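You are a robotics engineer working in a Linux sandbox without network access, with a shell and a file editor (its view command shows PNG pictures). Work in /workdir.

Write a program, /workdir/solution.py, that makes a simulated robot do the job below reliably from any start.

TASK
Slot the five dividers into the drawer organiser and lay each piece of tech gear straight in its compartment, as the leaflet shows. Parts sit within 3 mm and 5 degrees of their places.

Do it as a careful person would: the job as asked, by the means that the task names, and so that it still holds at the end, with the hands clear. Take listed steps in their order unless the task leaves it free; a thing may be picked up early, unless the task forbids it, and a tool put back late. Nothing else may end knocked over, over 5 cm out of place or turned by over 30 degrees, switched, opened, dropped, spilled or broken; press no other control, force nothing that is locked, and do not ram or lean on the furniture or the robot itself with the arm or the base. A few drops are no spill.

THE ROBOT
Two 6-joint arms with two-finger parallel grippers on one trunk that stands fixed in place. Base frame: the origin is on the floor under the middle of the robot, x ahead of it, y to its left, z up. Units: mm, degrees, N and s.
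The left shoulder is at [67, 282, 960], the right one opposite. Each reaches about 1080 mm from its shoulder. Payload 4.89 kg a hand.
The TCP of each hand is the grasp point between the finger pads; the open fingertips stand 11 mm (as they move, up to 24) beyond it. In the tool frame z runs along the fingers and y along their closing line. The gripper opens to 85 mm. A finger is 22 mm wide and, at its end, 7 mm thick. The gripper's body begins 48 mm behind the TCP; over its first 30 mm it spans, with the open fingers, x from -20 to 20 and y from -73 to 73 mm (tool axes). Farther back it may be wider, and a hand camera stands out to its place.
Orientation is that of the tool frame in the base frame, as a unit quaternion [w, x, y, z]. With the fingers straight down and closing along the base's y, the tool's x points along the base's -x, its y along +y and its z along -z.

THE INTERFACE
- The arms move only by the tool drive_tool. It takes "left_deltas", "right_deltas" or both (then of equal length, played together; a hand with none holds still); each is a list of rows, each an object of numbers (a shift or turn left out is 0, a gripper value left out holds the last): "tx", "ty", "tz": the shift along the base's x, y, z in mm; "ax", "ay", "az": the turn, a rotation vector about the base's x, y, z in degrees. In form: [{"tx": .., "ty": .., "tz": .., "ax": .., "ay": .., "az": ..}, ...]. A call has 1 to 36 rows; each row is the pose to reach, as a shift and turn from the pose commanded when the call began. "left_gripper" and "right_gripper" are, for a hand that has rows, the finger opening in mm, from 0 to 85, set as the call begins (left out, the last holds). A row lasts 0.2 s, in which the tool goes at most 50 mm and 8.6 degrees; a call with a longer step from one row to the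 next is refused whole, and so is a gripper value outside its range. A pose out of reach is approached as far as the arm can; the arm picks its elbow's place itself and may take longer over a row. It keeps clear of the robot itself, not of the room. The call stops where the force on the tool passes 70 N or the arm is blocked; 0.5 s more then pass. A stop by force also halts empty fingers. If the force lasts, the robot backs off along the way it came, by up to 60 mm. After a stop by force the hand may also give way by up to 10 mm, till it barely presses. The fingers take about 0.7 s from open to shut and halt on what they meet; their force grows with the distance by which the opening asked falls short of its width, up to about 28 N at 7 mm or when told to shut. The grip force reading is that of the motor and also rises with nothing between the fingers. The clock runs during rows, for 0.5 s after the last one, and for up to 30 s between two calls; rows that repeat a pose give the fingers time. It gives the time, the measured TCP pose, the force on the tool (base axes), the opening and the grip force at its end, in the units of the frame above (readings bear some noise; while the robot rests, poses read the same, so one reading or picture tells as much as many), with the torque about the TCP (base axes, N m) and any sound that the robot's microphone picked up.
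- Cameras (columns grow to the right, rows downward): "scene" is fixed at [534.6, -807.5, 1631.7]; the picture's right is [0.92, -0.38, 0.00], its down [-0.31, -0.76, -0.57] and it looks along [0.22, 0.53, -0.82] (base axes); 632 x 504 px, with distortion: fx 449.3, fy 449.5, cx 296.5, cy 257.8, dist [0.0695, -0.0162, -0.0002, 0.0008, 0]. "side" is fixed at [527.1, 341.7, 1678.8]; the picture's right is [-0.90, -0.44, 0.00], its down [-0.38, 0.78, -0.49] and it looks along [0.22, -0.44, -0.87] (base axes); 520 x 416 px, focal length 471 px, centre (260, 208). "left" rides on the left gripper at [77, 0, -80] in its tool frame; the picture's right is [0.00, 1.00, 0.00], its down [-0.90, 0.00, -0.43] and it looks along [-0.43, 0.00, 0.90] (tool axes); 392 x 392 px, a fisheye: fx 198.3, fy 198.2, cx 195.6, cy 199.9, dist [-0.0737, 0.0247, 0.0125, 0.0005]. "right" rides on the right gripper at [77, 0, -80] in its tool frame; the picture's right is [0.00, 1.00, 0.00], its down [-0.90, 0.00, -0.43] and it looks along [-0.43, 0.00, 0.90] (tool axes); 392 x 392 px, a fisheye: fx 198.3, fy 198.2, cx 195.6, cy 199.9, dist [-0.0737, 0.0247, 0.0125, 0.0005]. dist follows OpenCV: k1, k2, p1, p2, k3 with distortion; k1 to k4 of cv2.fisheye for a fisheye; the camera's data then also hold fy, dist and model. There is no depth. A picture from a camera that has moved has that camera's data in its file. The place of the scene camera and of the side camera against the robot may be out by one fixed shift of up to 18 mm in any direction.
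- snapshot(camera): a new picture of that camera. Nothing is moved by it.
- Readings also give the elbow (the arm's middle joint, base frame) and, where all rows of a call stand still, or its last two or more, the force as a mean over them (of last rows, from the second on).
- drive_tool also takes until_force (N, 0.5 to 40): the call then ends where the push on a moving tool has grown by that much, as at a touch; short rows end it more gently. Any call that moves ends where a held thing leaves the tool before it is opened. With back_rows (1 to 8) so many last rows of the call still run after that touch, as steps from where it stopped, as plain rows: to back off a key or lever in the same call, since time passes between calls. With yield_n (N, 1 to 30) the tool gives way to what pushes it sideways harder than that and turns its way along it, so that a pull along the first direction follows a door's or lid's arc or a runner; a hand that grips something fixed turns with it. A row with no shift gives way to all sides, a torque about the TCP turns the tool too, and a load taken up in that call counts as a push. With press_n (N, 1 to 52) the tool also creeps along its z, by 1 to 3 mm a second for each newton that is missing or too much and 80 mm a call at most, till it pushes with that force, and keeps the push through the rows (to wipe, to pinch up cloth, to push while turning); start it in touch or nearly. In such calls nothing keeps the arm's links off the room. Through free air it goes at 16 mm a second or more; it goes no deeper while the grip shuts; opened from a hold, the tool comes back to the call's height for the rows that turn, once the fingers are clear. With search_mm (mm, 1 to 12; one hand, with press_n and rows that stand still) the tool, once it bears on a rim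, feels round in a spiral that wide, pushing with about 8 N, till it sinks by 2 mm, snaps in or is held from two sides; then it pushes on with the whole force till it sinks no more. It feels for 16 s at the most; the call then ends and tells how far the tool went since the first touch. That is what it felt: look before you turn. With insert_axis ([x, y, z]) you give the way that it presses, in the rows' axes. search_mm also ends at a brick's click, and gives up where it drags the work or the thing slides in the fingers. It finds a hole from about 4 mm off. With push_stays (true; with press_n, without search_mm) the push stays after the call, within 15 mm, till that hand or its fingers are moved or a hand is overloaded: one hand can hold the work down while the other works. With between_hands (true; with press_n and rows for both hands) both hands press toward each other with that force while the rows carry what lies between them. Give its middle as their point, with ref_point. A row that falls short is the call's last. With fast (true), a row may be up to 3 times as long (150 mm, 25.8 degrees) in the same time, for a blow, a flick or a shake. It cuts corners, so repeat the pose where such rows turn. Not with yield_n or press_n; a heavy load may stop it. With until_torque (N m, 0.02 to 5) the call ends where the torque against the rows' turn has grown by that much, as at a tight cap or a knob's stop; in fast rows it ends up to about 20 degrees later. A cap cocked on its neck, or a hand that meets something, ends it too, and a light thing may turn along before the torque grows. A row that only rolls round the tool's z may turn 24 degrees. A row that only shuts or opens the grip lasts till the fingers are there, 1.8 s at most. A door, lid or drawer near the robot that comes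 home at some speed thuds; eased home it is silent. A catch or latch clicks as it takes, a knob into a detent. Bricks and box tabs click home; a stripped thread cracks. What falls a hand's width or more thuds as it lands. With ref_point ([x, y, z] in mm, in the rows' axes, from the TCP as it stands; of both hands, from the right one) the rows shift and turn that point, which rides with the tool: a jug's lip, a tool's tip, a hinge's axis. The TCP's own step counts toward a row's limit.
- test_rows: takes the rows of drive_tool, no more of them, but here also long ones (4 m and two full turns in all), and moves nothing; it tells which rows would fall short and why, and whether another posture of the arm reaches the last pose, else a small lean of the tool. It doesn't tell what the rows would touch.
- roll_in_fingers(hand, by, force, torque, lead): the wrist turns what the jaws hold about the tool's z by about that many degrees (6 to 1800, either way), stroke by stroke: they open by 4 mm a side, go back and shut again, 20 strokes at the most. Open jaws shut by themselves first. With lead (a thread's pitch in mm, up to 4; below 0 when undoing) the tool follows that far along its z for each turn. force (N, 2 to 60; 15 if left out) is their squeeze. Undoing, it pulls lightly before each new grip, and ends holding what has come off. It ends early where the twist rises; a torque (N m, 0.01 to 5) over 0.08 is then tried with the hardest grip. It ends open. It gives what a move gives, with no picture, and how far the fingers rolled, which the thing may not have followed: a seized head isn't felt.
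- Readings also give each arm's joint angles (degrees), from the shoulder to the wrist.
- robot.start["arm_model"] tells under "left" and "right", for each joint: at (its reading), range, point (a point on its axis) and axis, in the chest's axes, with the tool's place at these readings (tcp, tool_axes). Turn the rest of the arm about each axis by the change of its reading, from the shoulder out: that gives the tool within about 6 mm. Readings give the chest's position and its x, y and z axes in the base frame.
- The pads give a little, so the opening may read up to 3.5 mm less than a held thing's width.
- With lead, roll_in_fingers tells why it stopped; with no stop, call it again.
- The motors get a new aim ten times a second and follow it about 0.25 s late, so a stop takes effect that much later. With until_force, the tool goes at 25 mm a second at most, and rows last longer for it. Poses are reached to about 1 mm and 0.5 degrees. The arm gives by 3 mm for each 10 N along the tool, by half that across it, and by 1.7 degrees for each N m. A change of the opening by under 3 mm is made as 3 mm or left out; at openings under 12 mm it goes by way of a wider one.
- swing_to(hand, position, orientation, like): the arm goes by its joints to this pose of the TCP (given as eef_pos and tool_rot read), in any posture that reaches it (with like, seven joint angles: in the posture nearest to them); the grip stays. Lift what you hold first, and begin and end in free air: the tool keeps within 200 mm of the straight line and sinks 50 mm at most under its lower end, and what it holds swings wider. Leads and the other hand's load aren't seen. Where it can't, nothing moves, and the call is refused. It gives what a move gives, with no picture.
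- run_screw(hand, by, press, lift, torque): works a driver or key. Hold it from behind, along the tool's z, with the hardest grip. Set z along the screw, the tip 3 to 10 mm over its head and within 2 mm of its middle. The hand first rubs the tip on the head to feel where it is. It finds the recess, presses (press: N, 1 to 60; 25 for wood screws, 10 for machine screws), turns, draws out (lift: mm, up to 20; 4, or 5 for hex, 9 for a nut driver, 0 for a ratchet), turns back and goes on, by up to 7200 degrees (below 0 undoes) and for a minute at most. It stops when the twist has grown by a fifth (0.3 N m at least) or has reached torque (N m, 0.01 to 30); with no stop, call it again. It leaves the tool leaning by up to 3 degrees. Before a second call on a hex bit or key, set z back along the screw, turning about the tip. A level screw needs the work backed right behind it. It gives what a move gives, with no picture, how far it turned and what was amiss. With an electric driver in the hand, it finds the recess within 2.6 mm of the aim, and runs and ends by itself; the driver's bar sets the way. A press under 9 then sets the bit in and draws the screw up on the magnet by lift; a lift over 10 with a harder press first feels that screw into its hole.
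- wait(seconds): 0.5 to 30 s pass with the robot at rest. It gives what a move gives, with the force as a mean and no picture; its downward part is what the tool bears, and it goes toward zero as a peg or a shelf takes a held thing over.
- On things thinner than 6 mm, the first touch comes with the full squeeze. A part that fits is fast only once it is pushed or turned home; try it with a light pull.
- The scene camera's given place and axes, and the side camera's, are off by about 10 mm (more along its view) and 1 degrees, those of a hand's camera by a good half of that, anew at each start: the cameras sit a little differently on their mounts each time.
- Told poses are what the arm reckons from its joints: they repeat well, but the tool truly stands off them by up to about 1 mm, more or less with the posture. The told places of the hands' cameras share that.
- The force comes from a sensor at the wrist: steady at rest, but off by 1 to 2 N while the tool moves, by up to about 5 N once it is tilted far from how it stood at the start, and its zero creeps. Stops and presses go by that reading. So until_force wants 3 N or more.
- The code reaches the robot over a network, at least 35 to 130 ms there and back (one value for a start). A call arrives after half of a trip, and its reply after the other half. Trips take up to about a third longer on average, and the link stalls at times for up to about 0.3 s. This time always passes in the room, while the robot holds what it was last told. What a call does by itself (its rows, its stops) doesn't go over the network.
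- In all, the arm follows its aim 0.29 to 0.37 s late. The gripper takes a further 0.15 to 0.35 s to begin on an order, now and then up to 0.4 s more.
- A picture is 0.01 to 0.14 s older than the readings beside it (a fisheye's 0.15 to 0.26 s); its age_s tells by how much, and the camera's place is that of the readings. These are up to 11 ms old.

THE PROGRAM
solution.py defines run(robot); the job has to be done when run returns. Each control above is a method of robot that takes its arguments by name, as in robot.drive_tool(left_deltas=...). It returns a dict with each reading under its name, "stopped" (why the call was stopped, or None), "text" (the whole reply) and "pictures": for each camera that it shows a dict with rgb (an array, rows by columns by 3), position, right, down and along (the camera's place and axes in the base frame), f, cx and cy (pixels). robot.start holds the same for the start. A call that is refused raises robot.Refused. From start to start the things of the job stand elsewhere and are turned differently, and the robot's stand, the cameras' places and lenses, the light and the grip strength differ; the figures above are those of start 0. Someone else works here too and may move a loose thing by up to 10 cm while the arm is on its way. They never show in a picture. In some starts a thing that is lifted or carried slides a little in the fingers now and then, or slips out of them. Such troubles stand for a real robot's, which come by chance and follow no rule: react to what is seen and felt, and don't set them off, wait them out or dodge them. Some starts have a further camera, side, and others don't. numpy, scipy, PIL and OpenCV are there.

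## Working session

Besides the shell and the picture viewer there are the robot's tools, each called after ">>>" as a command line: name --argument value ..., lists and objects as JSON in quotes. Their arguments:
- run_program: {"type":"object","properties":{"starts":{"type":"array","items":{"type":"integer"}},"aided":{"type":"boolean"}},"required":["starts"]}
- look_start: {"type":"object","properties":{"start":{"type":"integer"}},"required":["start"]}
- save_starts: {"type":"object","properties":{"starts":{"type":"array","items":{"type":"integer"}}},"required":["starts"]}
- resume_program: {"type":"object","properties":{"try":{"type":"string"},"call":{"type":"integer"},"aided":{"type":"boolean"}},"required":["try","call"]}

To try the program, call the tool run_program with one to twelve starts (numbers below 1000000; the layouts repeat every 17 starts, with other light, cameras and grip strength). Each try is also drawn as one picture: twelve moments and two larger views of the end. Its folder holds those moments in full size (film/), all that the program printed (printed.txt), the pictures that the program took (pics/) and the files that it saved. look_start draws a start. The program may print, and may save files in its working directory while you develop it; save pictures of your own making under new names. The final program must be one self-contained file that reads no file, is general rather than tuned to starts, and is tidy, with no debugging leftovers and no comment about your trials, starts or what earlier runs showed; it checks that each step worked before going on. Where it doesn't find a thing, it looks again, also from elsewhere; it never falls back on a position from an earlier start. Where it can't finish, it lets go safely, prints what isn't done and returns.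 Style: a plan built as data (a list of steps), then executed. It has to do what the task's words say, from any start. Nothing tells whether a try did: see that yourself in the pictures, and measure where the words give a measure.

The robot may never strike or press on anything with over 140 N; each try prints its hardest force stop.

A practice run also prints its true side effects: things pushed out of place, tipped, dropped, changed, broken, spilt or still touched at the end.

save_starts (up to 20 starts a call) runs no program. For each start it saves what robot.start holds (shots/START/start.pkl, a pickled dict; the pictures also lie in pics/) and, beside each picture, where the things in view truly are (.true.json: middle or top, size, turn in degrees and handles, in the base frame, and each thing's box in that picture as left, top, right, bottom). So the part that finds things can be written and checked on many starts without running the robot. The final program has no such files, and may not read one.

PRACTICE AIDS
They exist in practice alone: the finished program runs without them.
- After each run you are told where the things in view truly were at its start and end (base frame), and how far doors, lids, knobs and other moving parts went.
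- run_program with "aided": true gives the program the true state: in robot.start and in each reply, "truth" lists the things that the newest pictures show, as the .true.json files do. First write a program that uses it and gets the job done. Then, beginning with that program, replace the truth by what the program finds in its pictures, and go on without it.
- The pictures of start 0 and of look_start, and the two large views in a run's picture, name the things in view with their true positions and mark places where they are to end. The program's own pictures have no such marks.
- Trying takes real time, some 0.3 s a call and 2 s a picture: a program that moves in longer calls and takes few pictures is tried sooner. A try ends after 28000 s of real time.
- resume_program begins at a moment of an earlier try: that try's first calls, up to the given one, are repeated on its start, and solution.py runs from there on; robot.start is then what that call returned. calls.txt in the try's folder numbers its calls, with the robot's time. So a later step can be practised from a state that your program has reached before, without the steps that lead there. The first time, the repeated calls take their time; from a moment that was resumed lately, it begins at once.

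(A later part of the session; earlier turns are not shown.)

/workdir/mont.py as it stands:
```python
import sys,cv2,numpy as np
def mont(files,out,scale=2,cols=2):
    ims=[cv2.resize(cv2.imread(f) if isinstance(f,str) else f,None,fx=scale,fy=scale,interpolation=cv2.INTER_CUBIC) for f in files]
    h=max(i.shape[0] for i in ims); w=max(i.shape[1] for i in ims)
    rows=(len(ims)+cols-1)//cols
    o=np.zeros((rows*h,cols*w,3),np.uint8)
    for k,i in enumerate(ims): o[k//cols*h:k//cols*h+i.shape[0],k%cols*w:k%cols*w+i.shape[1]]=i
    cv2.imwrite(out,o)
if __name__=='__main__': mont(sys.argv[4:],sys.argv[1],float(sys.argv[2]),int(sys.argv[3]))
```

```bash
cd /workdir && sed -n 1,460p solution.py
```

```text
"""Slots five dividers into a drawer organiser and lays twelve pieces of gear in it.

Every thing is found by fitting the edges of its known shape to pictures from the hand
cameras, which are first calibrated on the organiser's rim. Units: mm, degrees, N.
"""
import itertools
from contextlib import suppress
from dataclasses import dataclass, replace
from functools import cached_property, lru_cache

import cv2
import numpy as np
from scipy.optimize import least_squares
from scipy.spatial import ConvexHull
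from scipy.spatial.transform import Rotation

TABLE = 740.0
UP = np.array([0.0, 0.0, 1.0])
CUBE_TURNS = Rotation.create_group("O").as_matrix().round()


class Trouble(Exception):
    """A step can't be finished."""


class Setback(Trouble):
    """An attempt has failed, but another may work."""


class Moved(Setback):
    """A thing seems to have left its place while the hand came."""


# ---------------------------------------------------------------- frames and shapes

def turn(x=0.0, y=0.0, z=0.0):
    """The rotation matrix of a rotation vector in degrees."""
    return cv2.Rodrigues(np.radians(np.array([x, y, z], float)))[0]


def rotvec(matrix):
    return Rotation.from_matrix(matrix).as_rotvec(degrees=True)


def wrap(angle, period=360.0):
    return (angle + period / 2) % period - period / 2


def unit(vectors):
    return vectors / (np.linalg.norm(vectors, axis=-1, keepdims=True) + 1e-12)


class Frame:
    """A rigid pose. Calling it carries points from its own axes into the outer ones."""

    def __init__(self, p=(0, 0, 0), R=np.eye(3)):
        self.p = np.array(p, float)
        self.R = R

    def __call__(self, points):
        return np.asarray(points, float) @ self.R.T + self.p

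    def __matmul__(self, inner):
        return Frame(self(inner.p), self.R @ inner.R)

    def inverse(self):
        return Frame(-self.p @ self.R, self.R.T)

    def shifted(self, shift):
        return Frame(self.p + shift, self.R)

    def at_height(self, z):
        return Frame([*self.p[:2], z], self.R)

    @property
    def yaw(self):
        return np.degrees(np.arctan2(self.R[1, 0], self.R[0, 0]))


def flat(x, y, yaw=0.0, z=0.0):
    return Frame([x, y, z], turn(z=yaw))


def nudge(six):
    return Frame(six[:3], turn(*six[3:]))


def about(point, motion):
    """The motion with its turn made round the point."""
    return Frame(point) @ motion @ Frame(-point)


def halfway(first, second):
    """The pose between two flat ones."""
    between = first.inverse() @ second
    return first @ flat(*between.p[:2] / 2, between.yaw / 2)


def offset(pose, goal, period=360):
    """How far (mm) and by how much turned (degrees) a pose lies from a goal, seen from above."""
    between = goal.inverse() @ pose
    return np.hypot(*between.p[:2]), abs(wrap(between.yaw, period))


class Solid:
    """A convex body with points along its edges."""

    def __init__(self, corners, spacing=3.0):
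        self.corners = np.array(corners, float)
        hull = ConvexHull(self.corners)
        self.planes = np.unique(hull.equations.round(6), axis=0)
        points, tangents, faces, lengths = [], [], [], []
        for face, (triangle, neighbours) in enumerate(zip(hull.simplices, hull.neighbors)):
            for k, other in enumerate(neighbours):
                pair = hull.equations[[face, other]]
                if other < face or pair[0, :3] @ pair[1, :3] > 0.99999:
                    continue
                a, b = self.corners[np.delete(triangle, k)]
                length = np.linalg.norm(b - a)
                count = int(np.ceil(length / spacing))
                points += [a + (b - a) * (i + 0.5) / count for i in range(count)]
                tangents += [(b - a) / length] * count
                faces += [pair] * count
                lengths += [length / count] * count
        self.points, self.tangents = np.array(points), np.array(tangents)
        self.faces, self.lengths = np.array(faces), np.array(lengths)
        self.sharp = (self.faces[:, 0, :3] * self.faces[:, 1, :3]).sum(1) < 0.3

    def keep(self, chosen):
        """Forgets all but the chosen edge points."""
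        for name in ("points", "tangents", "faces", "lengths", "sharp"):
            setattr(self, name, getattr(self, name)[chosen])

    def depth(self, points):
        """Roughly the distance from the surface, negative inside."""
        return (points @ self.planes[:, :3].T + self.planes[:, 3]).max(-1)

    def span(self, eye, points, margin=0.0):
        """Where the rays from the eye (0) through the points (1) enter and leave the body."""
        height = self.planes[:, :3] @ eye + self.planes[:, 3] - margin
        rate = (points - eye) @ self.planes[:, :3].T
        cut = -height / np.where(np.abs(rate) < 1e-9, 1e-9, rate)
        return np.where(rate <= -1e-9, cut, 0).max(-1), np.where(rate > -1e-9, cut, 9).min(-1)

    def hides(self, eye, points, margin=0.0):
        enter, leave = self.span(eye, points, margin)
        return (enter < leave) & (enter < 1)


def box(xs, ys, zs, spacing=3.0):
    return Solid(list(itertools.product(xs, ys, zs)), spacing)


def block(length, width, height, spacing=3.0):
    """A box that stands on its frame's origin."""
    return box((-length / 2, length / 2), (-width / 2, width / 2), (0, height), spacing)


def rounded(xs, ys, zs, radius):
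    """A box with rounded edges."""
    low, high = np.transpose([xs, ys, zs])
    ways = unit(np.array([w for w in itertools.product((0, 1, 2), repeat=3) if 2 in w], float))
    return Solid([np.where(side, high - radius + radius * way, low + radius - radius * way)
                  for side in itertools.product((0, 1), repeat=3) for way in ways])


def lathe(profile, y, z):
    """A round body along x; the profile lists (x, radius)."""
    angles = np.radians(np.arange(0, 360, 15))
    return Solid([(x, y + r * np.cos(a), z + r * np.sin(a)) for x, r in profile for a in angles])


def clearance(points, obstacles, least=15.0):
    """The least gap, if under the given one, between the points and a list of (solid, frame)."""
    for solid, frame in obstacles:
        local = frame.inverse()(points)
        near = ((local > solid.corners.min(0) - least) & (local < solid.corners.max(0) + least)).all(1)
        if near.any():
            least = min(least, solid.depth(local[near]).min())
    return least


@dataclass(eq=False)
class Shape:
    """Solids that move as one. bright gives colour weights by which they outshine all that lies round them."""
    solids: list
    bright: tuple = None
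    inner_edges: bool = False

    def edges(self, eye):
        """The edge points that show from the eye, their tangents, outward ways and lengths."""
        found = []
        for solid in self.solids:
            facing = solid.faces[:, :, :3] @ eye + solid.faces[:, :, 3] > 0
            keep = facing[:, 0] != facing[:, 1]
            if not self.bright:
                keep |= facing.all(1) & solid.sharp
            points = solid.points[keep]
            shows = np.ones(len(points), bool)
            for other in self.solids:
                if other is not solid:
                    enter, leave = other.span(eye, points, 0.2)
                    shows &= (enter > leave) | (self.inner_edges & (enter > 1))
            outward = solid.faces[keep][:, :, :3].sum(1)
            found.append(np.c_[points, solid.tangents[keep], outward, solid.lengths[keep]][shows])
        found = np.vstack(found)
        return found[:, :3], found[:, 3:6], found[:, 6:9], found[:, 9]


# ---------------------------------------------------------------- the hand's own shape

DOWN = np.diag([-1.0, 1.0, -1.0])
CAMERA_IN_TOOL = Frame([77, 0, -80], np.array([[0, 1, 0], [-0.903, 0, -0.429], [-0.429, 0, 0.903]]).T)


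def tool_axes(yaw, pitch=0.0, roll=0.0):
    """Fingers down, swung by pitch in the plane of the pads and by roll across it."""
    return turn(z=yaw) @ turn(x=roll) @ turn(y=-pitch) @ DOWN


def tip_length(opening):
    """How far the fingertips stand beyond the TCP."""
    return float(np.interp(opening, [0, 20, 40, 50, 60, 72, 85], [24.3, 24.1, 22.6, 21, 18.8, 15.5, 11]))


@lru_cache(maxsize=None)
def gripper_solids(opening):
    """Fingers, links, palm, wrist and the two housings at a whole-numbered opening."""
    inner, tip, knuckle = opening / 2, tip_length(opening), 63 + opening / 8.5
    finger = [(inner + y, tip - z) for y, z in ((0, 0), (7, 0), (11.7, 5), (13.1, 10), (13.2, 38), (0, 38))]
    links = [(inner, tip - 38), (inner + 25, tip - 40), (knuckle, -62), (knuckle, -90), (min(inner, 15), -90)]
    solids = [Solid([(x, side * y, z) for x in (-half, half) for y, z in outline], spacing)
              for side in (-1, 1) for outline, half, spacing in ((finger, 11, 2.5), (links, 19, 8))]
    return solids + [box((-20, 20), (-27, 27), (-90, -48), 8), box((-58, 38), (-36, 36), (-290, -83), 15),
                     box((62, 101), (-16, 16), (-116, -82), 10)]


@lru_cache(maxsize=None)
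def gripper_points(opening):
    return np.vstack([np.r_[solid.points, solid.corners] for solid in gripper_solids(opening)])


def hand_clearance(tool, opening, obstacles):
    return clearance(tool(gripper_points(round(opening))), obstacles)

# ---------------------------------------------------------------- pictures and edge fitting

def lookup(image, pixels, mode=cv2.INTER_LINEAR):
    """The image's values at an array of (column, row) places."""
    places = np.asarray(pixels, np.float32).reshape(-1, 2)
    count = len(places)
    places = np.r_[places, np.zeros((1024 - count % 1024, 2), np.float32)].reshape(-1, 1024, 2)
    values = cv2.remap(image, places, None, mode, borderMode=cv2.BORDER_REPLICATE)
    return values.reshape(-1, *image.shape[2:])[:count].reshape(np.shape(pixels)[:-1] + image.shape[2:])


def ways(normals):
    """Which of 16 ways round the picture each normal points."""
    return (np.arctan2(normals[:, 1], normals[:, 0]) * 8 / np.pi).round().astype(int)


class View:
    """One picture from a hand's fisheye camera."""

    def __init__(self, picture, arm, tray):
        self.rgb = picture["rgb"].astype(np.float32)
        self.focal = np.array([picture["f"], picture["fy"]])
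        self.centre = np.array([picture["cx"], picture["cy"]])
        self.bend = np.r_[np.array(picture["dist"])[::-1], 1]
        axes = np.array([picture["right"], picture["down"], picture["along"]]).T
        self.told = arm.bias @ Frame(picture["position"], Rotation.from_matrix(axes).as_matrix())
        self.camera, self.tool, self.opening, self.tray = self.told @ arm.mount, arm.pose, arm.opening, tray
        self.novelty = np.ones((8, *self.rgb.shape[:2]), np.float32)
        self.kept_maps = {}

    def project(self, points):
        """The pixels of points that are given in the camera's axes."""
        radius = np.hypot(points[..., 0], points[..., 1]) + 1e-9
        angle = np.arctan2(radius, points[..., 2])
        scale = angle * np.polyval(self.bend, np.minimum(angle, 1.4) ** 2) / radius
        return self.centre + self.focal * points[..., :2] * scale[..., None]

    def pixels(self, points):
        return self.project(self.camera.inverse()(points))

    def inside(self, pixels):
        limit = np.array(self.rgb.shape[1::-1]) - 5
        return ((pixels > 4) & (pixels < limit)).all(-1) & (np.linalg.norm(pixels - self.centre, axis=-1) < 200)

    def shows(self, points, screens=()):
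        """Which points lie in the picture, behind neither the gripper nor a (solid, frame) of screens."""
        shown = self.inside(self.pixels(points))
        fingers = [(solid, self.tool) for solid in gripper_solids(round(self.opening))[:5]]
        for margin, bodies in ((2.5, fingers), (1.5, screens)):
            for solid, frame in bodies:
                local = frame.inverse()
                shown &= ~solid.hides(local(self.camera.p), local(points), margin)
        return shown

    def edges(self, shape, in_camera, screens=()):
        """The shape's visible edge points, with their pixels, outward normals and lengths in pixels."""
        points, tangents, outward, lengths = shape.edges(in_camera.inverse().p)
        pixels = self.project(in_camera(points))
        along = self.project(in_camera(points + tangents)) - pixels
        normals = unit(along)[:, ::-1] * [1, -1]
        sides = ((self.project(in_camera(points + outward)) - pixels) * normals).sum(1)
        normals *= np.where(sides < 0, -1, 1)[:, None]
        keep = self.shows((self.camera @ in_camera)(points), screens)
        return points[keep], pixels[keep], normals[keep], (lengths * np.linalg.norm(along, axis=1))[keep]

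    def discount(self, known):
        """Makes the edges of a list of known (shape, frame) count for less."""
        for shape, frame in known:
            _, pixels, normals, lengths = self.edges(shape, self.camera.inverse() @ frame)
            halves = normals[:, ::-1] * [1, -1] * lengths[:, None] / 2
            lines = (np.stack([pixels - halves, pixels + halves], 1) * 4).round().astype(np.int32)
            for way, layer in enumerate(self.novelty):
                cv2.polylines(layer, list(lines[np.abs(wrap(ways(normals) - way, 8)) < 2]), False, 0.3, 3, shift=2)

    def blank(self, solid, frame):
        """Makes all edges within a printed solid's outline count for less."""
        outline = cv2.convexHull(self.pixels(frame(solid.points)).round().astype(np.int32))
        for layer in self.novelty:
            cv2.fillConvexPoly(layer, outline, 0.5)

    def edge_maps(self, shape, slack):
        """For 16 outward ways, how clear an edge of the shape lies within slack of each pixel (0 to 1)."""
        slack = round(slack)
        if (shape.bright, slack) in self.kept_maps:
            return self.kept_maps[shape.bright, slack]
        smooth = cv2.GaussianBlur(self.rgb, (0, 0), 0.8)
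        du, dv = (cv2.Sobel(smooth, cv2.CV_32F, *way, scale=1 / 8) for way in ((1, 0), (0, 1)))
        disc = cv2.getStructuringElement(cv2.MORPH_ELLIPSE, (2 * slack + 1,) * 2)
        inside = self.inside(np.stack(np.indices(du.shape[:2])[::-1], -1))
        maps = []
        for way, angle in enumerate(np.radians(np.arange(16) * 22.5)):
            c, s = np.float32([np.cos(angle), np.sin(angle)])
            sharpness = contrast(du * c + dv * s, shape) - np.linalg.norm(du * s - dv * c, axis=-1)
            clear = np.tanh(np.maximum(sharpness, 0) / (25 if shape.bright else 14)) * inside * self.novelty[way % 8]
            maps.append(cv2.GaussianBlur(cv2.dilate(clear, disc), (0, 0), 0.5 + 0.3 * slack))
        return self.kept_maps.setdefault((shape.bright, slack), np.array(maps))

    @cached_property
    def table_colour(self):
        spots = self.tray([(x, y, 0) for x in range(-100, 300, 12) for y in range(-500, 500, 12) if abs(y) > 200])
        remoteness = np.linalg.norm(spots - self.camera.p, axis=1) + 1000 * ~self.shows(spots)
        colours = lookup(self.rgb, self.pixels(spots[np.argsort(remoteness)[:500]]))
        blueness = colours[:, 2] - colours[:, 0]
        return np.median(colours[blueness >= min(np.percentile(blueness, 75) / 2, np.median(blueness) + 20)], axis=0)

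    def tints(self, pixels):
        """The pixels' colours against the table's: red less green, blue less green, and lightness."""
        red, green, blue = np.moveaxis((lookup(self.rgb, pixels) + 10) / (self.table_colour + 10), -1, 0)
        mean = (red + green + blue) / 3
        return np.stack([(red - green) / mean, (blue - green) / mean, np.log(mean) / 2], -1)


def contrast(change, shape):
    """How much of an edge of this shape an outward change of colour is."""
    return -change @ np.float32(shape.bright) if shape.bright else np.linalg.norm(change, axis=-1)


def search(shape, views, guess, reach, step, yaws, lifts=(0,), screens=()):
    """The pose on a grid round the guess at which most of the shape's edges show."""
    xs, ys = (np.arange(-(r // step), r // step + 1) * step for r in np.broadcast_to(reach, 2))
    shifts = np.array(list(itertools.product(xs, ys, lifts))) @ guess.R.T
    scores = np.zeros((len(yaws), len(shifts)))
    for view in views:
        to_camera = view.camera.inverse()
        maps = view.edge_maps(shape, 0.6 * step * view.focal[0] / np.linalg.norm(to_camera(guess.p)))
        for score, yaw in zip(scores, yaws):
            in_camera = to_camera @ guess @ flat(0, 0, yaw)
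            points, _, normals, lengths = view.edges(shape, in_camera, screens)
            thin = slice(None, None, 1 + len(points) // 100)
            pixels = view.project(in_camera(points[thin]) + (shifts @ to_camera.R.T)[:, None])
            column, row = np.clip(pixels.round().astype(int), 0, maps.shape[1] - 1).transpose(2, 0, 1)
            score += maps[ways(normals[thin]), row, column] @ lengths[thin] / (lengths[thin].sum() + 20)
    row, column = np.unravel_index(scores.argmax(), scores.shape)
    return (guess @ flat(0, 0, yaws[row])).shifted(shifts[column])


def match_edges(view, shape, in_camera, reach, screens):
    """For each visible edge point, the sharpest edge of the picture within reach (pixels) of it."""
    points, pixels, normals, lengths = view.edges(shape, in_camera, screens)
    offsets = np.arange(-reach - 0.75, reach + 0.76, 0.25)
    sideways = np.array([-1.2, 0, 1.2])[:, None, None, None] * (normals[:, ::-1] * [1, -1])[:, None]
    places = pixels[:, None] + offsets[:, None] * normals[:, None] + sideways
    colours = lookup(view.rgb, places, cv2.INTER_CUBIC).mean(0)
    sharpness, offsets = contrast(colours[:, 4:] - colours[:, :-4], shape), offsets[2:-2]
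    before, middle, after = sharpness[:, :-2], sharpness[:, 1:-1], sharpness[:, 2:]
    peaks = middle * (middle >= before) * (middle > after) * np.exp(-0.5 * (offsets[1:-1] / reach) ** 2)
    best = np.arange(len(points)), peaks.argmax(1)
    between = (before - after)[best] / np.minimum(2 * (before - 2 * middle + after)[best], -1e-6)
    found = pixels + (offsets[1:-1][best[1]] + 0.25 * np.clip(between, -0.5, 0.5))[:, None] * normals
    trust = np.clip((middle[best] - 5) / 25, 0, 1) * (peaks[best] > 0)
    column, row = pixels.round().astype(int).T
    return points, found, normals, lengths, trust, view.novelty[ways(normals) % 8, row, column]


def align(shape, views, in_cameras, spreads, reaches=(3, 2, 1.5, 1.5), screens=(), start=0):
    """Finds the numbers x for which the shape, at in_cameras(x), lies on the edges in the views.

    spreads tells how far each number may be from 0. Bright shapes swell with the exposure, which
    is allowed for in each view. Also gives the share of the visible outline that lies on an edge,
    and that outline's length in pixels.
    """
    x, swells = np.zeros(len(spreads)) + start, np.zeros(len(views))
    for reach in reaches:
        matches = [match_edges(view, shape, pose, reach, screens) for view, pose in zip(views, in_cameras(x))]
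        lengths, trust, novelty = (np.concatenate([match[k] for match in matches]) for k in (3, 4, 5))
        owners = np.repeat(np.eye(len(views)), [len(match[0]) for match in matches], axis=0) * bool(shape.bright)
        prior = np.diag(np.r_[1 / np.square(spreads, dtype=float), 1 + 0.2 * (lengths * trust) @ owners])

        def misses(numbers):
            return np.concatenate([((view.project(pose(points)) - found) * normals).sum(1)
                                   for view, pose, (points, found, normals, *_)
                                   in zip(views, in_cameras(numbers), matches)]) + owners @ swells

        left = miss = misses(x)
        slopes = np.column_stack([*((misses(x + change) - miss) * 100 for change in np.eye(len(x)) / 100), owners])
        for _ in range(6):
            weighted = slopes.T * lengths * trust * novelty / (1 + (left / (0.3 * reach)) ** 2) ** 2
            step = -np.linalg.solve(weighted @ slopes + prior, weighted @ miss + prior @ np.r_[x, swells])
            left = miss + slopes @ step
        x, swells = x + step[:len(x)], swells + step[len(x):]
    on_edge = (np.abs(left) < 0.9) & (trust > 0.1)
    return x, lengths @ (on_edge * novelty) / (lengths.sum() + 1e-9), lengths.sum()


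def settle(shape, views, guess, reaches=(3, 2, 1.5, 1.5), screens=(), spreads=(10, 10, 10)):
    """The flat pose near the guess that fits the views best, and the share of edges that it explains."""
    cameras = [view.camera.inverse() for view in views]
    x, share, length = align(shape, views, lambda x: [camera @ guess @ flat(*x) for camera in cameras],
                             spreads, reaches, screens)
    return guess @ flat(*x), share * (length > 40)


def calibrate(shape, views, guess):
    """Finds where one hand's camera truly sits and where the shape stands, from views of all sides."""
    def in_cameras(x):
        return [(view.told @ nudge(x[:6])).inverse() @ guess @ flat(*x[6:]) for view in views]

    def misses(x):
        return np.r_[np.ravel([pose(corners) for pose in in_cameras(x)]) - np.ravel(seen), 4 * x / spreads]

    spreads, corners = np.array([8, 8, 14, 1, 1, 1, 30, 30, 5]), shape.solids[0].corners
    seen = [(view.camera.inverse() @ search(shape, [view], guess, 42, 6, (-3, 0, 3), range(-27, 28, 9)))(corners)
            for view in views]
    start = least_squares(misses, np.zeros(9), loss="soft_l1", f_scale=4).x
    x, share, _ = align(shape, views, in_cameras, spreads, (8, 6, 4, 3, 2, 1.5, 1.5), start=start)
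    return nudge(x[:6]), guess @ flat(*x[6:]), share


# ---------------------------------------------------------------- the things of the job
# The organiser's frame lies under its middle, with x away from the robot and y to the left.
# Every loose thing's frame lies under its middle too, with x along its length.

FLOOR, RIM = 4.0, 34.0
NOTCHES = (-64.4, 0, 64.4)
WHITE, WOOD = (0.9, 0.55, 0.25), (1.0, 0.3, -0.55)
```

```bash
cd /workdir && cp solution.py old/solution_ctx10a.py && cp core.py old/core_ctx10a.py
```

```text
(no output)
```

>>> run_program --starts '[101,102]'

```text
start 101: the program ran to its end; ended at 1818 s after 664 calls; force stops 0; side effects: none; picture: runs/046_start101/film.png
truly, at the start (base frame, mm): drawer organiser middle [720.0, -207.0, 757.0], turned -91.0 degrees; long divider middle [879.0, -207.0, 758.0], turned -85.0 degrees; long divider middle [903.0, -205.0, 758.0], turned -85.0 degrees; short divider middle [927.0, -203.0, 758.0], turned -85.0 degrees; short divider middle [951.0, -201.0, 758.0], turned -85.0 degrees; short divider middle [975.0, -199.0, 758.0], turned -85.0 degrees; pink travel mouse middle [729.0, -477.0, 755.0], turned -148.0 degrees; green clip microphone carton middle [669.0, 29.0, 757.0], turned -11.0 degrees; purple power bank middle [860.0, 109.0, 752.0], turned -65.0 degrees; mini shotgun microphone middle [878.0, -488.0, 757.0], turned 64.0 degrees; white watch strap carton middle [726.0, 183.0, 752.0], turned -89.0 degrees; folded red tripod middle [835.0, -692.0, 753.0], turned -2.0 degrees; blue phone clamp middle [634.0, 213.0, 756.0], turned -58.0 degrees; orange battery case middle [792.0, -614.0, 750.0], turned 109.0 degrees; grey action camera middle [675.0, -656.0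, 761.0], turned 155.0 degrees; yellow card safe middle [855.0, 218.0, 750.0], turned -4.0 degrees
truly, at the end (base frame, mm): drawer organiser middle [722.0, -207.0, 757.0], turned -91.0 degrees; long divider middle [690.0, -206.0, 758.0], turned -91.0 degrees; long divider middle [754.0, -207.0, 758.0], turned -91.0 degrees; short divider middle [723.0, -142.0, 758.0], turned 179.0 degrees; short divider middle [722.0, -207.0, 758.0], turned -1.0 degrees; short divider middle [721.0, -271.0, 758.0], turned -1.0 degrees; pink travel mouse middle [649.0, -82.0, 759.0], turned -90.0 degrees; green clip microphone carton middle [799.0, -86.0, 761.0], turned -91.0 degrees; purple power bank middle [795.0, -328.0, 756.0], turned -91.0 degrees; mini shotgun microphone middle [645.0, -326.0, 762.0], turned -91.0 degrees; white watch strap carton middle [724.0, -85.0, 756.0], turned -91.0 degrees; folded red tripod middle [720.0, -325.0, 757.0], turned -91.0 degrees; blue phone clamp middle [648.0, -173.0, 760.0], turned -1.0 degrees; orange battery case middle [798.0, -175.0, 754.0], turned 179.0 degrees; grey action camera middle [645.0, -237.0, 765.0], turned -1.0 degrees; yellow card safe middle [796.0, -240.0, 754.0], turned -1.0 degrees
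All is in place.

start 102: the program ran to its end; ended at 1881 s after 702 calls; force stops 0; side effects: none; picture: runs/046_start102/film.png
truly, at the start (base frame, mm): drawer organiser middle [729.0, -209.0, 757.0], turned -91.0 degrees; long divider middle [890.0, -210.0, 758.0], turned -90.0 degrees; long divider middle [914.0, -210.0, 758.0], turned -90.0 degrees; short divider middle [938.0, -210.0, 758.0], turned -90.0 degrees; short divider middle [962.0, -210.0, 758.0], turned -90.0 degrees; short divider middle [986.0, -210.0, 758.0], turned -90.0 degrees; pink travel mouse middle [749.0, -468.0, 755.0], turned 4.0 degrees; green clip microphone carton middle [760.0, 78.0, 757.0], turned -46.0 degrees; purple power bank middle [744.0, 203.0, 752.0], turned -162.0 degrees; mini shotgun microphone middle [932.0, -468.0, 757.0], turned 94.0 degrees; white watch strap carton middle [645.0, 199.0, 752.0], turned -70.0 degrees; folded red tripod middle [1032.0, -502.0, 753.0], turned -104.0 degrees; blue phone clamp middle [883.0, 87.0, 756.0], turned 15.0 degrees; orange battery case middle [759.0, -686.0, 750.0], turned -71.0 degrees; grey action camera middle [862.0, -471.0, 761.0], turned 38.0 degrees; yellow card safe middle [991.0, 112.0, 750.0], turned -132.0 degrees
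truly, at the end (base frame, mm): drawer organiser middle [730.0, -209.0, 757.0], turned -91.0 degrees; long divider middle [698.0, -209.0, 758.0], turned -91.0 degrees; long divider middle [762.0, -210.0, 758.0], turned -91.0 degrees; short divider middle [731.0, -145.0, 758.0], turned 179.0 degrees; short divider middle [730.0, -209.0, 758.0], turned 179.0 degrees; short divider middle [728.0, -274.0, 758.0], turned -1.0 degrees; pink travel mouse middle [658.0, -85.0, 759.0], turned -91.0 degrees; green clip microphone carton middle [806.0, -89.0, 761.0], turned -91.0 degrees; purple power bank middle [802.0, -333.0, 756.0], turned -91.0 degrees; mini shotgun microphone middle [653.0, -328.0, 762.0], turned -91.0 degrees; white watch strap carton middle [731.0, -88.0, 756.0], turned -91.0 degrees; folded red tripod middle [728.0, -328.0, 757.0], turned -91.0 degrees; blue phone clamp middle [655.0, -175.0, 760.0], turned -1.0 degrees; orange battery case middle [806.0, -178.0, 754.0], turned -1.0 degrees; grey action camera middle [654.0, -238.0, 765.0], turned -2.0 degrees; yellow card safe middle [802.0, -243.0, 754.0], turned 179.0 degrees
microphone: it isn't where it was
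All is in place.
```

```bash
cd /workdir && cmp solution.py old/solution_ctx10a.py && ls runs/046_start101 && ls runs/046_start101/pics | tail -12 && cat ev.py
```

```text
calls.txt
film
film.png
pics
printed.txt
solution.py
709_right.json
709_right.png
712_right.json
712_right.png
715_right.json
715_right.png
718_right.json
718_right.png
722_right.json
722_right.png
725_right.json
725_right.png
"""end errors from the last truth of each run's shots"""
from off import *
import sys
for run in sys.argv[1:]:
    S=pickle.load(open(f'runs/{run}/shots.pkl','rb')); last={}
    out=[]
    for th in gear():
        if th.name not in KEY: continue
        for s in S[::-1]:
            t=truth_of(s,th); o=[q for q in s['truth'] or [] if 'organiser' in q['name']]
            if t and o: break
        else: continue
        tray=flat(*o[0]['centre'][:2],Frame(*s['tray']).yaw,740)
        e=(tray@th.place).inverse()@true_frame(t,th,744)
        out.append(f"{th.name.split()[-1][:6]} {np.hypot(*e.p[:2]):.1f}/{abs(wrap(e.yaw,th.period)):.0f}")
    print(run,' '.join(out))
```

View /workdir/runs/046_start101/film.png

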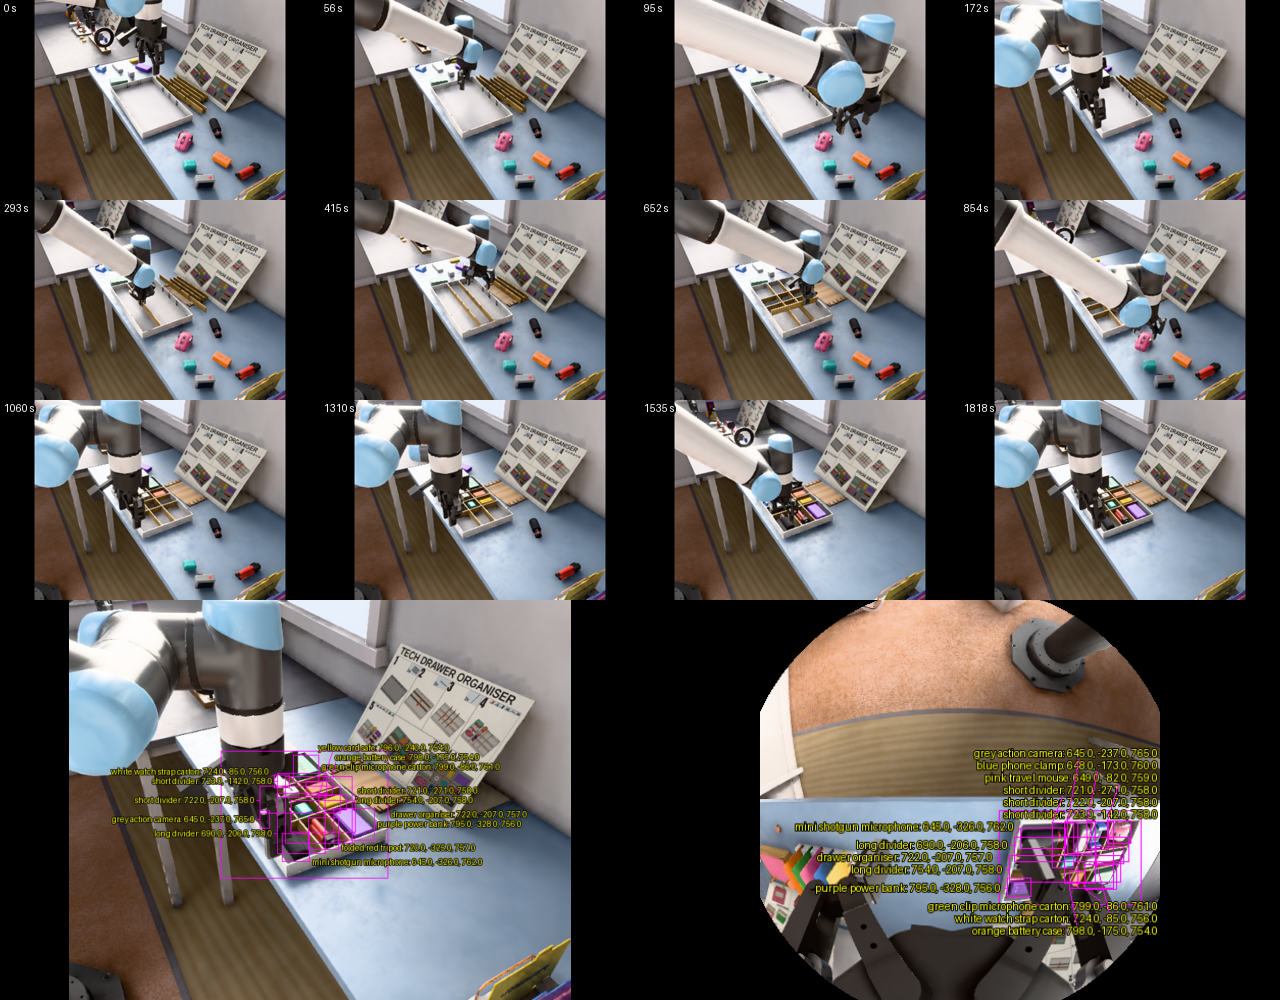

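```bash
cd /workdir && cat runs/046_start101/printed.txt; ls runs/046_start101/film; cat runs/046_start101/pics/725_right.json; echo; tail -5 runs/046_start101/calls.txt | cut -c1-200; cat off.py; sed -n 1,175p parts/c_things.py
```

```text
All is in place.
00_0s.png
01_56s.png
02_95s.png
03_172s.png
04_293s.png
05_415s.png
06_652s.png
07_854s.png
08_1060s.png
09_1310s.png
10_1535s.png
11_1818s.png
{"position": [600.6, -323.2, 918.5], "right": [0.1092, 0.9941, 0.0003], "down": [0.8981, -0.0988, 0.4287], "along": [0.4262, -0.0464, -0.9035], "f": 198.3, "cx": 195.6, "cy": 199.9, "fy": 198.2, "dist": [-0.0737, 0.0247, 0.0125, 0.0005], "model": "fisheye", "age_s": 0.232}
660 1809.4 s drive_tool
661 1811.9 s drive_tool
662 1812.0 s snapshot
663 1816.0 s drive_tool
664 1818.1 s drive_tool
"""offline helpers"""
from core import *
import core
core.LOG=lambda *a,**k: None
import pickle,json,glob,time
from mont import mont
class FakeArm:
    def __init__(s,name='right'): s.name=name; s.mount=Frame(); s.pose=Frame(); s.opening=85; s.bias=Frame(); s.tray=None
def view_file(f,arm=None,opening=85):
    arm=arm or FakeArm()
    d=json.load(open(f[:-4]+'.json')); d['rgb']=cv2.imread(f)[:,:,::-1].copy()
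    v=View(d,arm,arm.tray); v.tool=v.told@CAMERA_IN_TOOL.inverse(); v.opening=opening
    return v
def view_shot(s,arm):
    arm.pose=Frame(s['p'],s['R']); arm.opening=s['w']; arm.bias=Frame(*s.get('bias',())); v=View(s['pic'],arm,arm.tray); v.arm=arm; return v
def draw(v,things,scale=3,crop=None,screens=()):
    im=cv2.resize(np.clip(v.rgb,0,255).astype(np.uint8)[:,:,::-1],None,fx=scale,fy=scale,interpolation=cv2.INTER_CUBIC)
    for k,(sh,fr) in enumerate(things):
        _,px,_,_=v.edges(sh,v.camera.inverse()@fr,screens)
        for p in px: cv2.circle(im,tuple(((p+.5)*scale*16-8).astype(int).tolist()),12,[(0,0,255),(0,255,0),(255,0,0),(0,255,255),(255,0,255)][k%5],-1,cv2.LINE_AA,4)
    if crop is not None:
        c=(v.pixels(np.array(crop[0],float))*scale).astype(int); r=int(crop[1]*scale)
        im=cv2.copyMakeBorder(im,1500,1500,1500,1500,cv2.BORDER_CONSTANT)[c[1]+1500-r:c[1]+1500+r,c[0]+1500-r:c[0]+1500+r]
    return im
def load(run):
    S=pickle.load(open(f'runs/{run}/shots.pkl','rb')); arms={}
    for s in S:
        a=arms.setdefault(s['hand'],FakeArm(s['hand'])); a.mount=Frame(*s['mount']); a.tray=Frame(*s['tray'])
        s['view']=view_shot(s,a)
    return S
def bgr(v): return np.clip(v.rgb,0,255).astype(np.uint8)[:,:,::-1]
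def ortho(v,fr,half=(60,40),res=4,z=0):
    """rectified picture, local x to the right, local y up"""
    xs=np.arange(-half[0],half[0],1/res); ys=np.arange(half[1],-half[1],-1/res)
    X,Y=np.meshgrid(xs,ys); P=fr(np.stack([X,Y,np.full_like(X,z)],-1))
    return np.clip(lookup(v.rgb,v.pixels(P),cv2.INTER_CUBIC),0,255).astype(np.uint8)[:,:,::-1].copy()
RUNS=['008_start1','008_start3','009_start0','009_start7','009_start8','009_start11','009_start14']
def tpose(s,key):
    t=[t for t in s['truth'] if key in t['name']][0]
    return flat(*t['centre'][:2],t['yaw'],s['tray'][0][2]),t['size']
def grid(im,half,res):
    for x in range(-int(half[0])//10*10,int(half[0]),10):
        for y in range(-int(half[1])//10*10,int(half[1]),10):
            cv2.circle(im,(int((x+half[0])*res),int((half[1]-y)*res)),2 if x==0 and y==0 else 1,(0,255,255),-1)
    return im
KEY={'green carton':'green','white carton':'white','mouse':'mouse','battery case':'orange','phone clamp':'clamp','card safe':'yellow','action camera':'camera','power bank':'purple','tripod':'tripod','microphone':'shotgun'}
class Shot(dict):
    def __missing__(s,k):
        if k!='view': raise KeyError(k)
        a=FakeArm(s['hand']); a.mount=Frame(*s['mount']); a.tray=Frame(*s['tray']) if s['tray'] else None
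        s['view']=view_shot(s,a); return s['view']
def load2(run):
    return [Shot(s,run=run) for s in pickle.load(open(f'runs/{run}/shots.pkl','rb'))]
def truth_of(s,th,near=None):
    key=KEY.get(th.name) or th.name[:-2]; c=[t for t in s['truth'] or [] if key in t['name']]
    if not c: return None
    return min(c,key=lambda t:np.linalg.norm(t['centre']-(s['p'] if near is None else near)))
def true_frame(t,th,z=None):
    return flat(*t['centre'][:2],t['yaw'],t['foot_top_z'][0] if z is None else z)@flat(3*(th.name=='tripod'),0)
def groups(S,kind,name):
    """runs of consecutive shots with that tag"""
    out=[]; last=-9
    for k,s in enumerate(S):
        if s['tag']==f'{kind} {name}':
            if k!=last+1: out.append([])
            out[-1].append(s); s['k']=k; last=k
    return out

# ---------------------------------------------------------------- the things of the job
# The organiser's frame lies under its middle, with x away from the robot and y to the left.
# Every loose thing's frame lies under its middle too, with x along its length.

FLOOR, RIM = 4.0, 34.0
NOTCHES = (-64.4, 0, 64.4)
WHITE, WOOD = (0.9, 0.55, 0.25), (1.0, 0.3, -0.55)
TRAY = Shape([block(240, 364, RIM, 5)], WHITE)
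TRAY_WALLS = [box(xs, ys, (0, RIM)) for side in (-1, 1)
              for xs, ys in (((116 * side, 120 * side), (-182, 182)), ((-120, 120), (178 * side, 182 * side)))]
BEHIND_TRAY = box((119, 146), (-182, 182), (0, 26), 999)     # too narrow a gap for the fingers
GROUNDS = [box((-900, 900), (-900, 900), (-99, 0), 999), block(240, 364, FLOOR, 999)]


@dataclass(eq=False)
class Thing:
    """A part to be moved. place is where it belongs in the organiser, pose where it was last seen."""
    name: str
    size: tuple
    shape: Shape
    place: Frame
    tint: tuple             # its colour against the table's, see View.tints
    mark: tuple = None      # a line that tells its ends apart: middle, half its run, step aside, colour weights
    period: int = 180       # the turn after which it lies as the leaflet shows again
    grip: tuple = None      # where the fingers take it: x, y, width there, height of the fingertips
    play: float = 12        # how far along it the fingers may be from there
    back_tint: tuple = None  # the colour of a side that shows only if it has fallen over
    soft: bool = False
    crest: Shape = None     # a divider's top face
    slot: Frame = None      # where a divider stands in the rack, till it is touched
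    pose: Frame = None
    last: np.ndarray = None  # where to look first for it while its pose isn't known
    face: np.ndarray = None  # the pattern on its top, as first seen
    tumbled: bool = False   # whether it may have been turned over since the start
    tried: tuple = ()       # the tool's poses at which it was raked or couldn't be taken

    def __post_init__(self):
        self.grip = self.grip or (0, 0, self.size[1], 5)
        self.middle = self.size[2] / 2 * UP
        self.bulk = block(*self.size, spacing=5)
        self.body = [self.bulk] if self.crest else self.shape.solids
        self.skin = np.vstack([np.r_[solid.points, solid.corners] for solid in self.body])

    def lying(self, pose):
        """Its frame and size as if the face that the pose has lowest were its bottom."""
        def merit(axes):
            return 1e6 * (pose.R @ axes)[2, 2] + self.size @ np.abs(axes[:, 0]) + np.trace(axes) / 9

        axes = max(CUBE_TURNS, key=merit)
        size = self.size @ np.abs(axes)
        return Frame(self.middle - axes[:, 2] * size[2] / 2, axes), size

    def shrunk(self, depth):
        """Points that lie about this deep under its skin."""
        return self.middle + (self.skin - self.middle) * np.maximum(1 - 2 * depth / np.array(self.size), 0)

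    def tries(self, tool):
        """How often much the same pose of the tool has been tried on it."""
        return sum(np.linalg.norm(tool.p - other.p) < 6 and abs(tool.R[:, 1] @ other.R[:, 1]) > 0.99
                   for other in self.tried)

    @property
    def upright(self):
        return self.pose.R[2, 2] > 0.99999


def top_strips(length, notches):
    """A divider's top face, between its notches."""
    ends = [-length / 2, *(x + side for x in notches for side in (-4.3, 4.3)), length / 2]
    return [box(xs, (-2, 2), (27.95, 28), 2.5) for xs in zip(ends[::2], ends[1::2])]


def board(length, notches, heights):
    """A divider's halves; the heights are of its plain edge, its notches' root, their throat and their mouth."""
    ends = [(-length / 2, 0), *((x, side) for x in notches for side in (-1, 1)), (length / 2, 0)]
    teeth = [[(x + side * gap, z) for x, side in pair for gap, z in zip((2.3, 2.3, 4.3), heights[1:])]
             for pair in zip(ends[::2], ends[1::2])]
    back = itertools.product((-length / 2, length / 2), heights[:2])
    return Shape([Solid([(x, y, z) for x, z in outline for y in (-2, 2)], 4) for outline in (back, *teeth)])


def dividers():
    """The five dividers, in the order of the leaflet and of the rack."""
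    long = board(354, NOTCHES, (0, 14, 24, 28)), Shape(top_strips(354, NOTCHES), WOOD)
    short = board(230, (-32, 32), (28, 14, 4, 0)), Shape(top_strips(230, ()), WOOD)
    slots = (flat(0, 24 * k) for k in range(5))
    return [Thing(f"{kind} divider {number}", (length, 4, 28), shape, place, (0.24, -0.33, 0.04),
                  grip=(0, 0, 4, 8), play=72, crest=crest, slot=next(slots))
            for kind, length, (shape, crest), places in (
                ("long", 354, long, [flat(x, 0, -90, FLOOR) for x in (-32, 32)]),
                ("short", 230, short, [flat(0, y, 0, FLOOR) for y in NOTCHES[::-1]]))
            for number, place in enumerate(places, 1)]


def rack_shape(racked):
    """The tops of the rack's teeth and of the dividers in it, whose sides serve only to hide things."""
    ends = [-8, *(24 * k + side for k in range(5) for side in (-2.3, 2.3)), 106]
    teeth = [box(xs, ys, (6.45, 6.5), 2.5) for xs in ((-105, -85), (85, 105)) for ys in zip(ends[::2], ends[1::2])]
    tops = [Solid(divider.slot(strip.corners), 2.5) for divider in racked for strip in divider.crest.solids]
    sides = [Solid(divider.slot(block(divider.size[0], 3, 27).corners)) for divider in racked]
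    for side in sides:
        side.keep(slice(0))
    return Shape(teeth + tops + sides, WOOD, inner_edges=True)


RACK_PARTS = [box(xs, (-12, 110), (-4, top)) for xs, top in (((-105, -85), 8), ((-105, 105), 0), ((85, 105), 8))]
LEAFLET_SHEET = Solid([(x + t, y, z) for x, z in ((0, 0), (148, 257)) for t in (0, 1) for y in (-210, 210)], 6)
LEAFLET = Shape([LEAFLET_SHEET], WHITE)
LEAFLET_STAND = Solid([(x, y, z) for x, z in ((0, 0), (148, 257), (180, 0)) for y in (-210, 210)], 50)


def cell(row, column, yaw):
    """A compartment's middle; rows count from the far one, columns from the left."""
    return flat((75, 0, -75)[row], (122, 32, -32, -122)[column], yaw, FLOOR)


def pebble(length, width, height, radius):
    return rounded((-length / 2, length / 2), (-width / 2, width / 2), (0, height), radius)


def loft(stations):
    """A domed body along x; the stations list (x, half width, height)."""
    section = ((0.98, 0), (1, 0.27), (0.88, 0.6), (0.71, 0.85), (0.29, 1))
    return Solid([(x, side * half * y, height * z) for x, half, height in stations
                  for side in (-1, 1) for y, z in section])


def gear():
    """The twelve pieces, in the order of the leaflet's steps 4 and 5."""
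    stations = [(-47.5, 2.5, 9.7), (-45, 10.2, 14.3), (-39, 18.3, 21.2), (-30, 24.4, 26), (-18, 28, 30.7),
                (-3, 25.5, 31.4), (14, 24.5, 25), (32, 24.8, 21.4), (43, 21.4, 16.7), (47.5, 12.7, 10.6)]
    mouse = [loft(stations[:6]), loft(stations[5:]),
             Solid([(x, side * y, z) for x, y in ((-33, 22.2), (-19, 28.2), (7, 25))
                    for side in (-1, 1) for z in (12, 15.5)])]
    clamp = [block(59, 29.6, 14.4), box((-29.5, -21), (-14.8, 14.8), (14.4, 32.3)),
             box((21, 29.5), (-14.8, 14.8), (14.4, 32.3)), box((-19.5, 19.5), (-11.4, 11.4), (14.4, 14.9))]
    tripod = [rounded((-48.8, 16), (-12.5, 12.5), (0, 12.6), 3), rounded((-48.8, 16), (-5.9, 5.9), (9.6, 25.7), 3),
              rounded((13.8, 32.5), (-12.6, 12.6), (0, 26), 3.5), lathe([(32.5, 10.6), (40.7, 10.6)], 0, 13)]
    camera = [rounded((-30, 30), (-10.2, 15.5), (0, 42.5), 5.3), rounded((3, 26.2), (-15.4, -7), (15.2, 37.5), 2),
              box((-23.5, 23.5), (15.5, 15.9), (6.5, 36))]
    microphone = [lathe([(-46.6, 10.3), (-15.4, 10.3)], 0, 17.5), box((-40.5, -21.2), (-9.2, 9.2), (0, 2)),
                  lathe([(-16.4, 15.5), (-14.4, 17.5), (39.2, 17.5), (44.6, 15), (47.1, 9.4)], 0, 17.5)]
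    charger = [pebble(30, 30, 35.5, 3.5), box((-6, 6), (-2.3, 2.3), (35.5, 35.6))]
    return [
        Thing("green carton", (88, 50, 34), Shape([block(88, 50, 34)]), cell(0, 0, -90), (-0.09, -0.18, 0.07),
              grip=(0, 0, 50, 10), soft=True),
        Thing("white carton", (96, 30, 24), Shape([block(96, 30, 24)]), cell(1, 0, -90), (0.14, -0.13, 0.1),
              soft=True),
        Thing("mouse", (95, 56, 31), Shape(mouse), cell(2, 0, -90), (0.58, 0.06, 0.1),
              ((18, 0, 25), (14, 0, -3), (0, 11, -1), (-1, 0, 0)), 360, (15, 0, 52, 3), play=4),
        Thing("battery case", (58, 33, 20), Shape([pebble(58, 33, 20.3, 3)]), cell(0, 1, 0), (0.77, -0.4, 0),
              grip=(0, 0, 33, 4), play=8),
        Thing("charger", (30, 30, 36), Shape(charger, inner_edges=True), cell(1, 1, -90), (0.14, -0.12, 0.1),
              ((0, 0, 35.5), (6, 0, 0), (0, 5, 0), (-1, 0, 0)), grip=(0, 0, 30, 12), play=0),
        Thing("phone clamp", (60, 32, 33), Shape(clamp, inner_edges=True), cell(2, 1, 0), (-0.15, 0.3, -0.14),
              grip=(0, 0, 32, 3), play=8),
        Thing("card safe", (62, 32, 21), Shape([pebble(62, 32, 21, 6)]), cell(0, 2, 0), (0.28, -0.46, 0.03),
              grip=(0, 0, 32, 4), play=8),
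        Thing("earbud case", (44, 32, 26), Shape([pebble(44, 32, 25.5, 8.5)]), cell(1, 2, -90), (-0.8, -0.16, -0.05),
              ((9, 0, 25.5), (0, 8, 0), (2.5, 0, 0), (0, -1, 0)), 360, play=3),
        Thing("action camera", (60, 32, 42), Shape(camera, inner_edges=True), cell(2, 2, 0), (0.12, -0.1, 0.05),
              ((-15, 3, 42), (0, 3, 0), (9, 0, 0), (1, -1, 0)), 360, (-11, 3, 26, 18), play=1,
              back_tint=(0.3, -0.04, -0.9)),
        Thing("power bank", (92, 50, 24), Shape([pebble(91, 50, 23.5, 5.5)]), cell(0, 3, -90), (0.46, 0.52, -0.09),
              ((30.5, 0, 24), (0, 10, 0), (5, 0, 0), (0, 1, 0)), 360, play=6),
        Thing("tripod", (98, 26, 26), Shape(tripod), cell(1, 3, -90), (1.2, -0.11, -0.1),
              ((22, 0, 25), (0, 4, 0), (14, 0, 0), (-1, 0, 0)), 360, (6, 0, 26, 2.5), play=6),
        Thing("microphone", (94, 35, 35), Shape(microphone), cell(2, 3, -90), (0.15, -0.07, -0.47),
              ((-36, 0, 27), (0, 5, 0), (7, 0, 0), (1, -1, 0)), 360, (4, 0, 35, 7), play=8),
    ]
```

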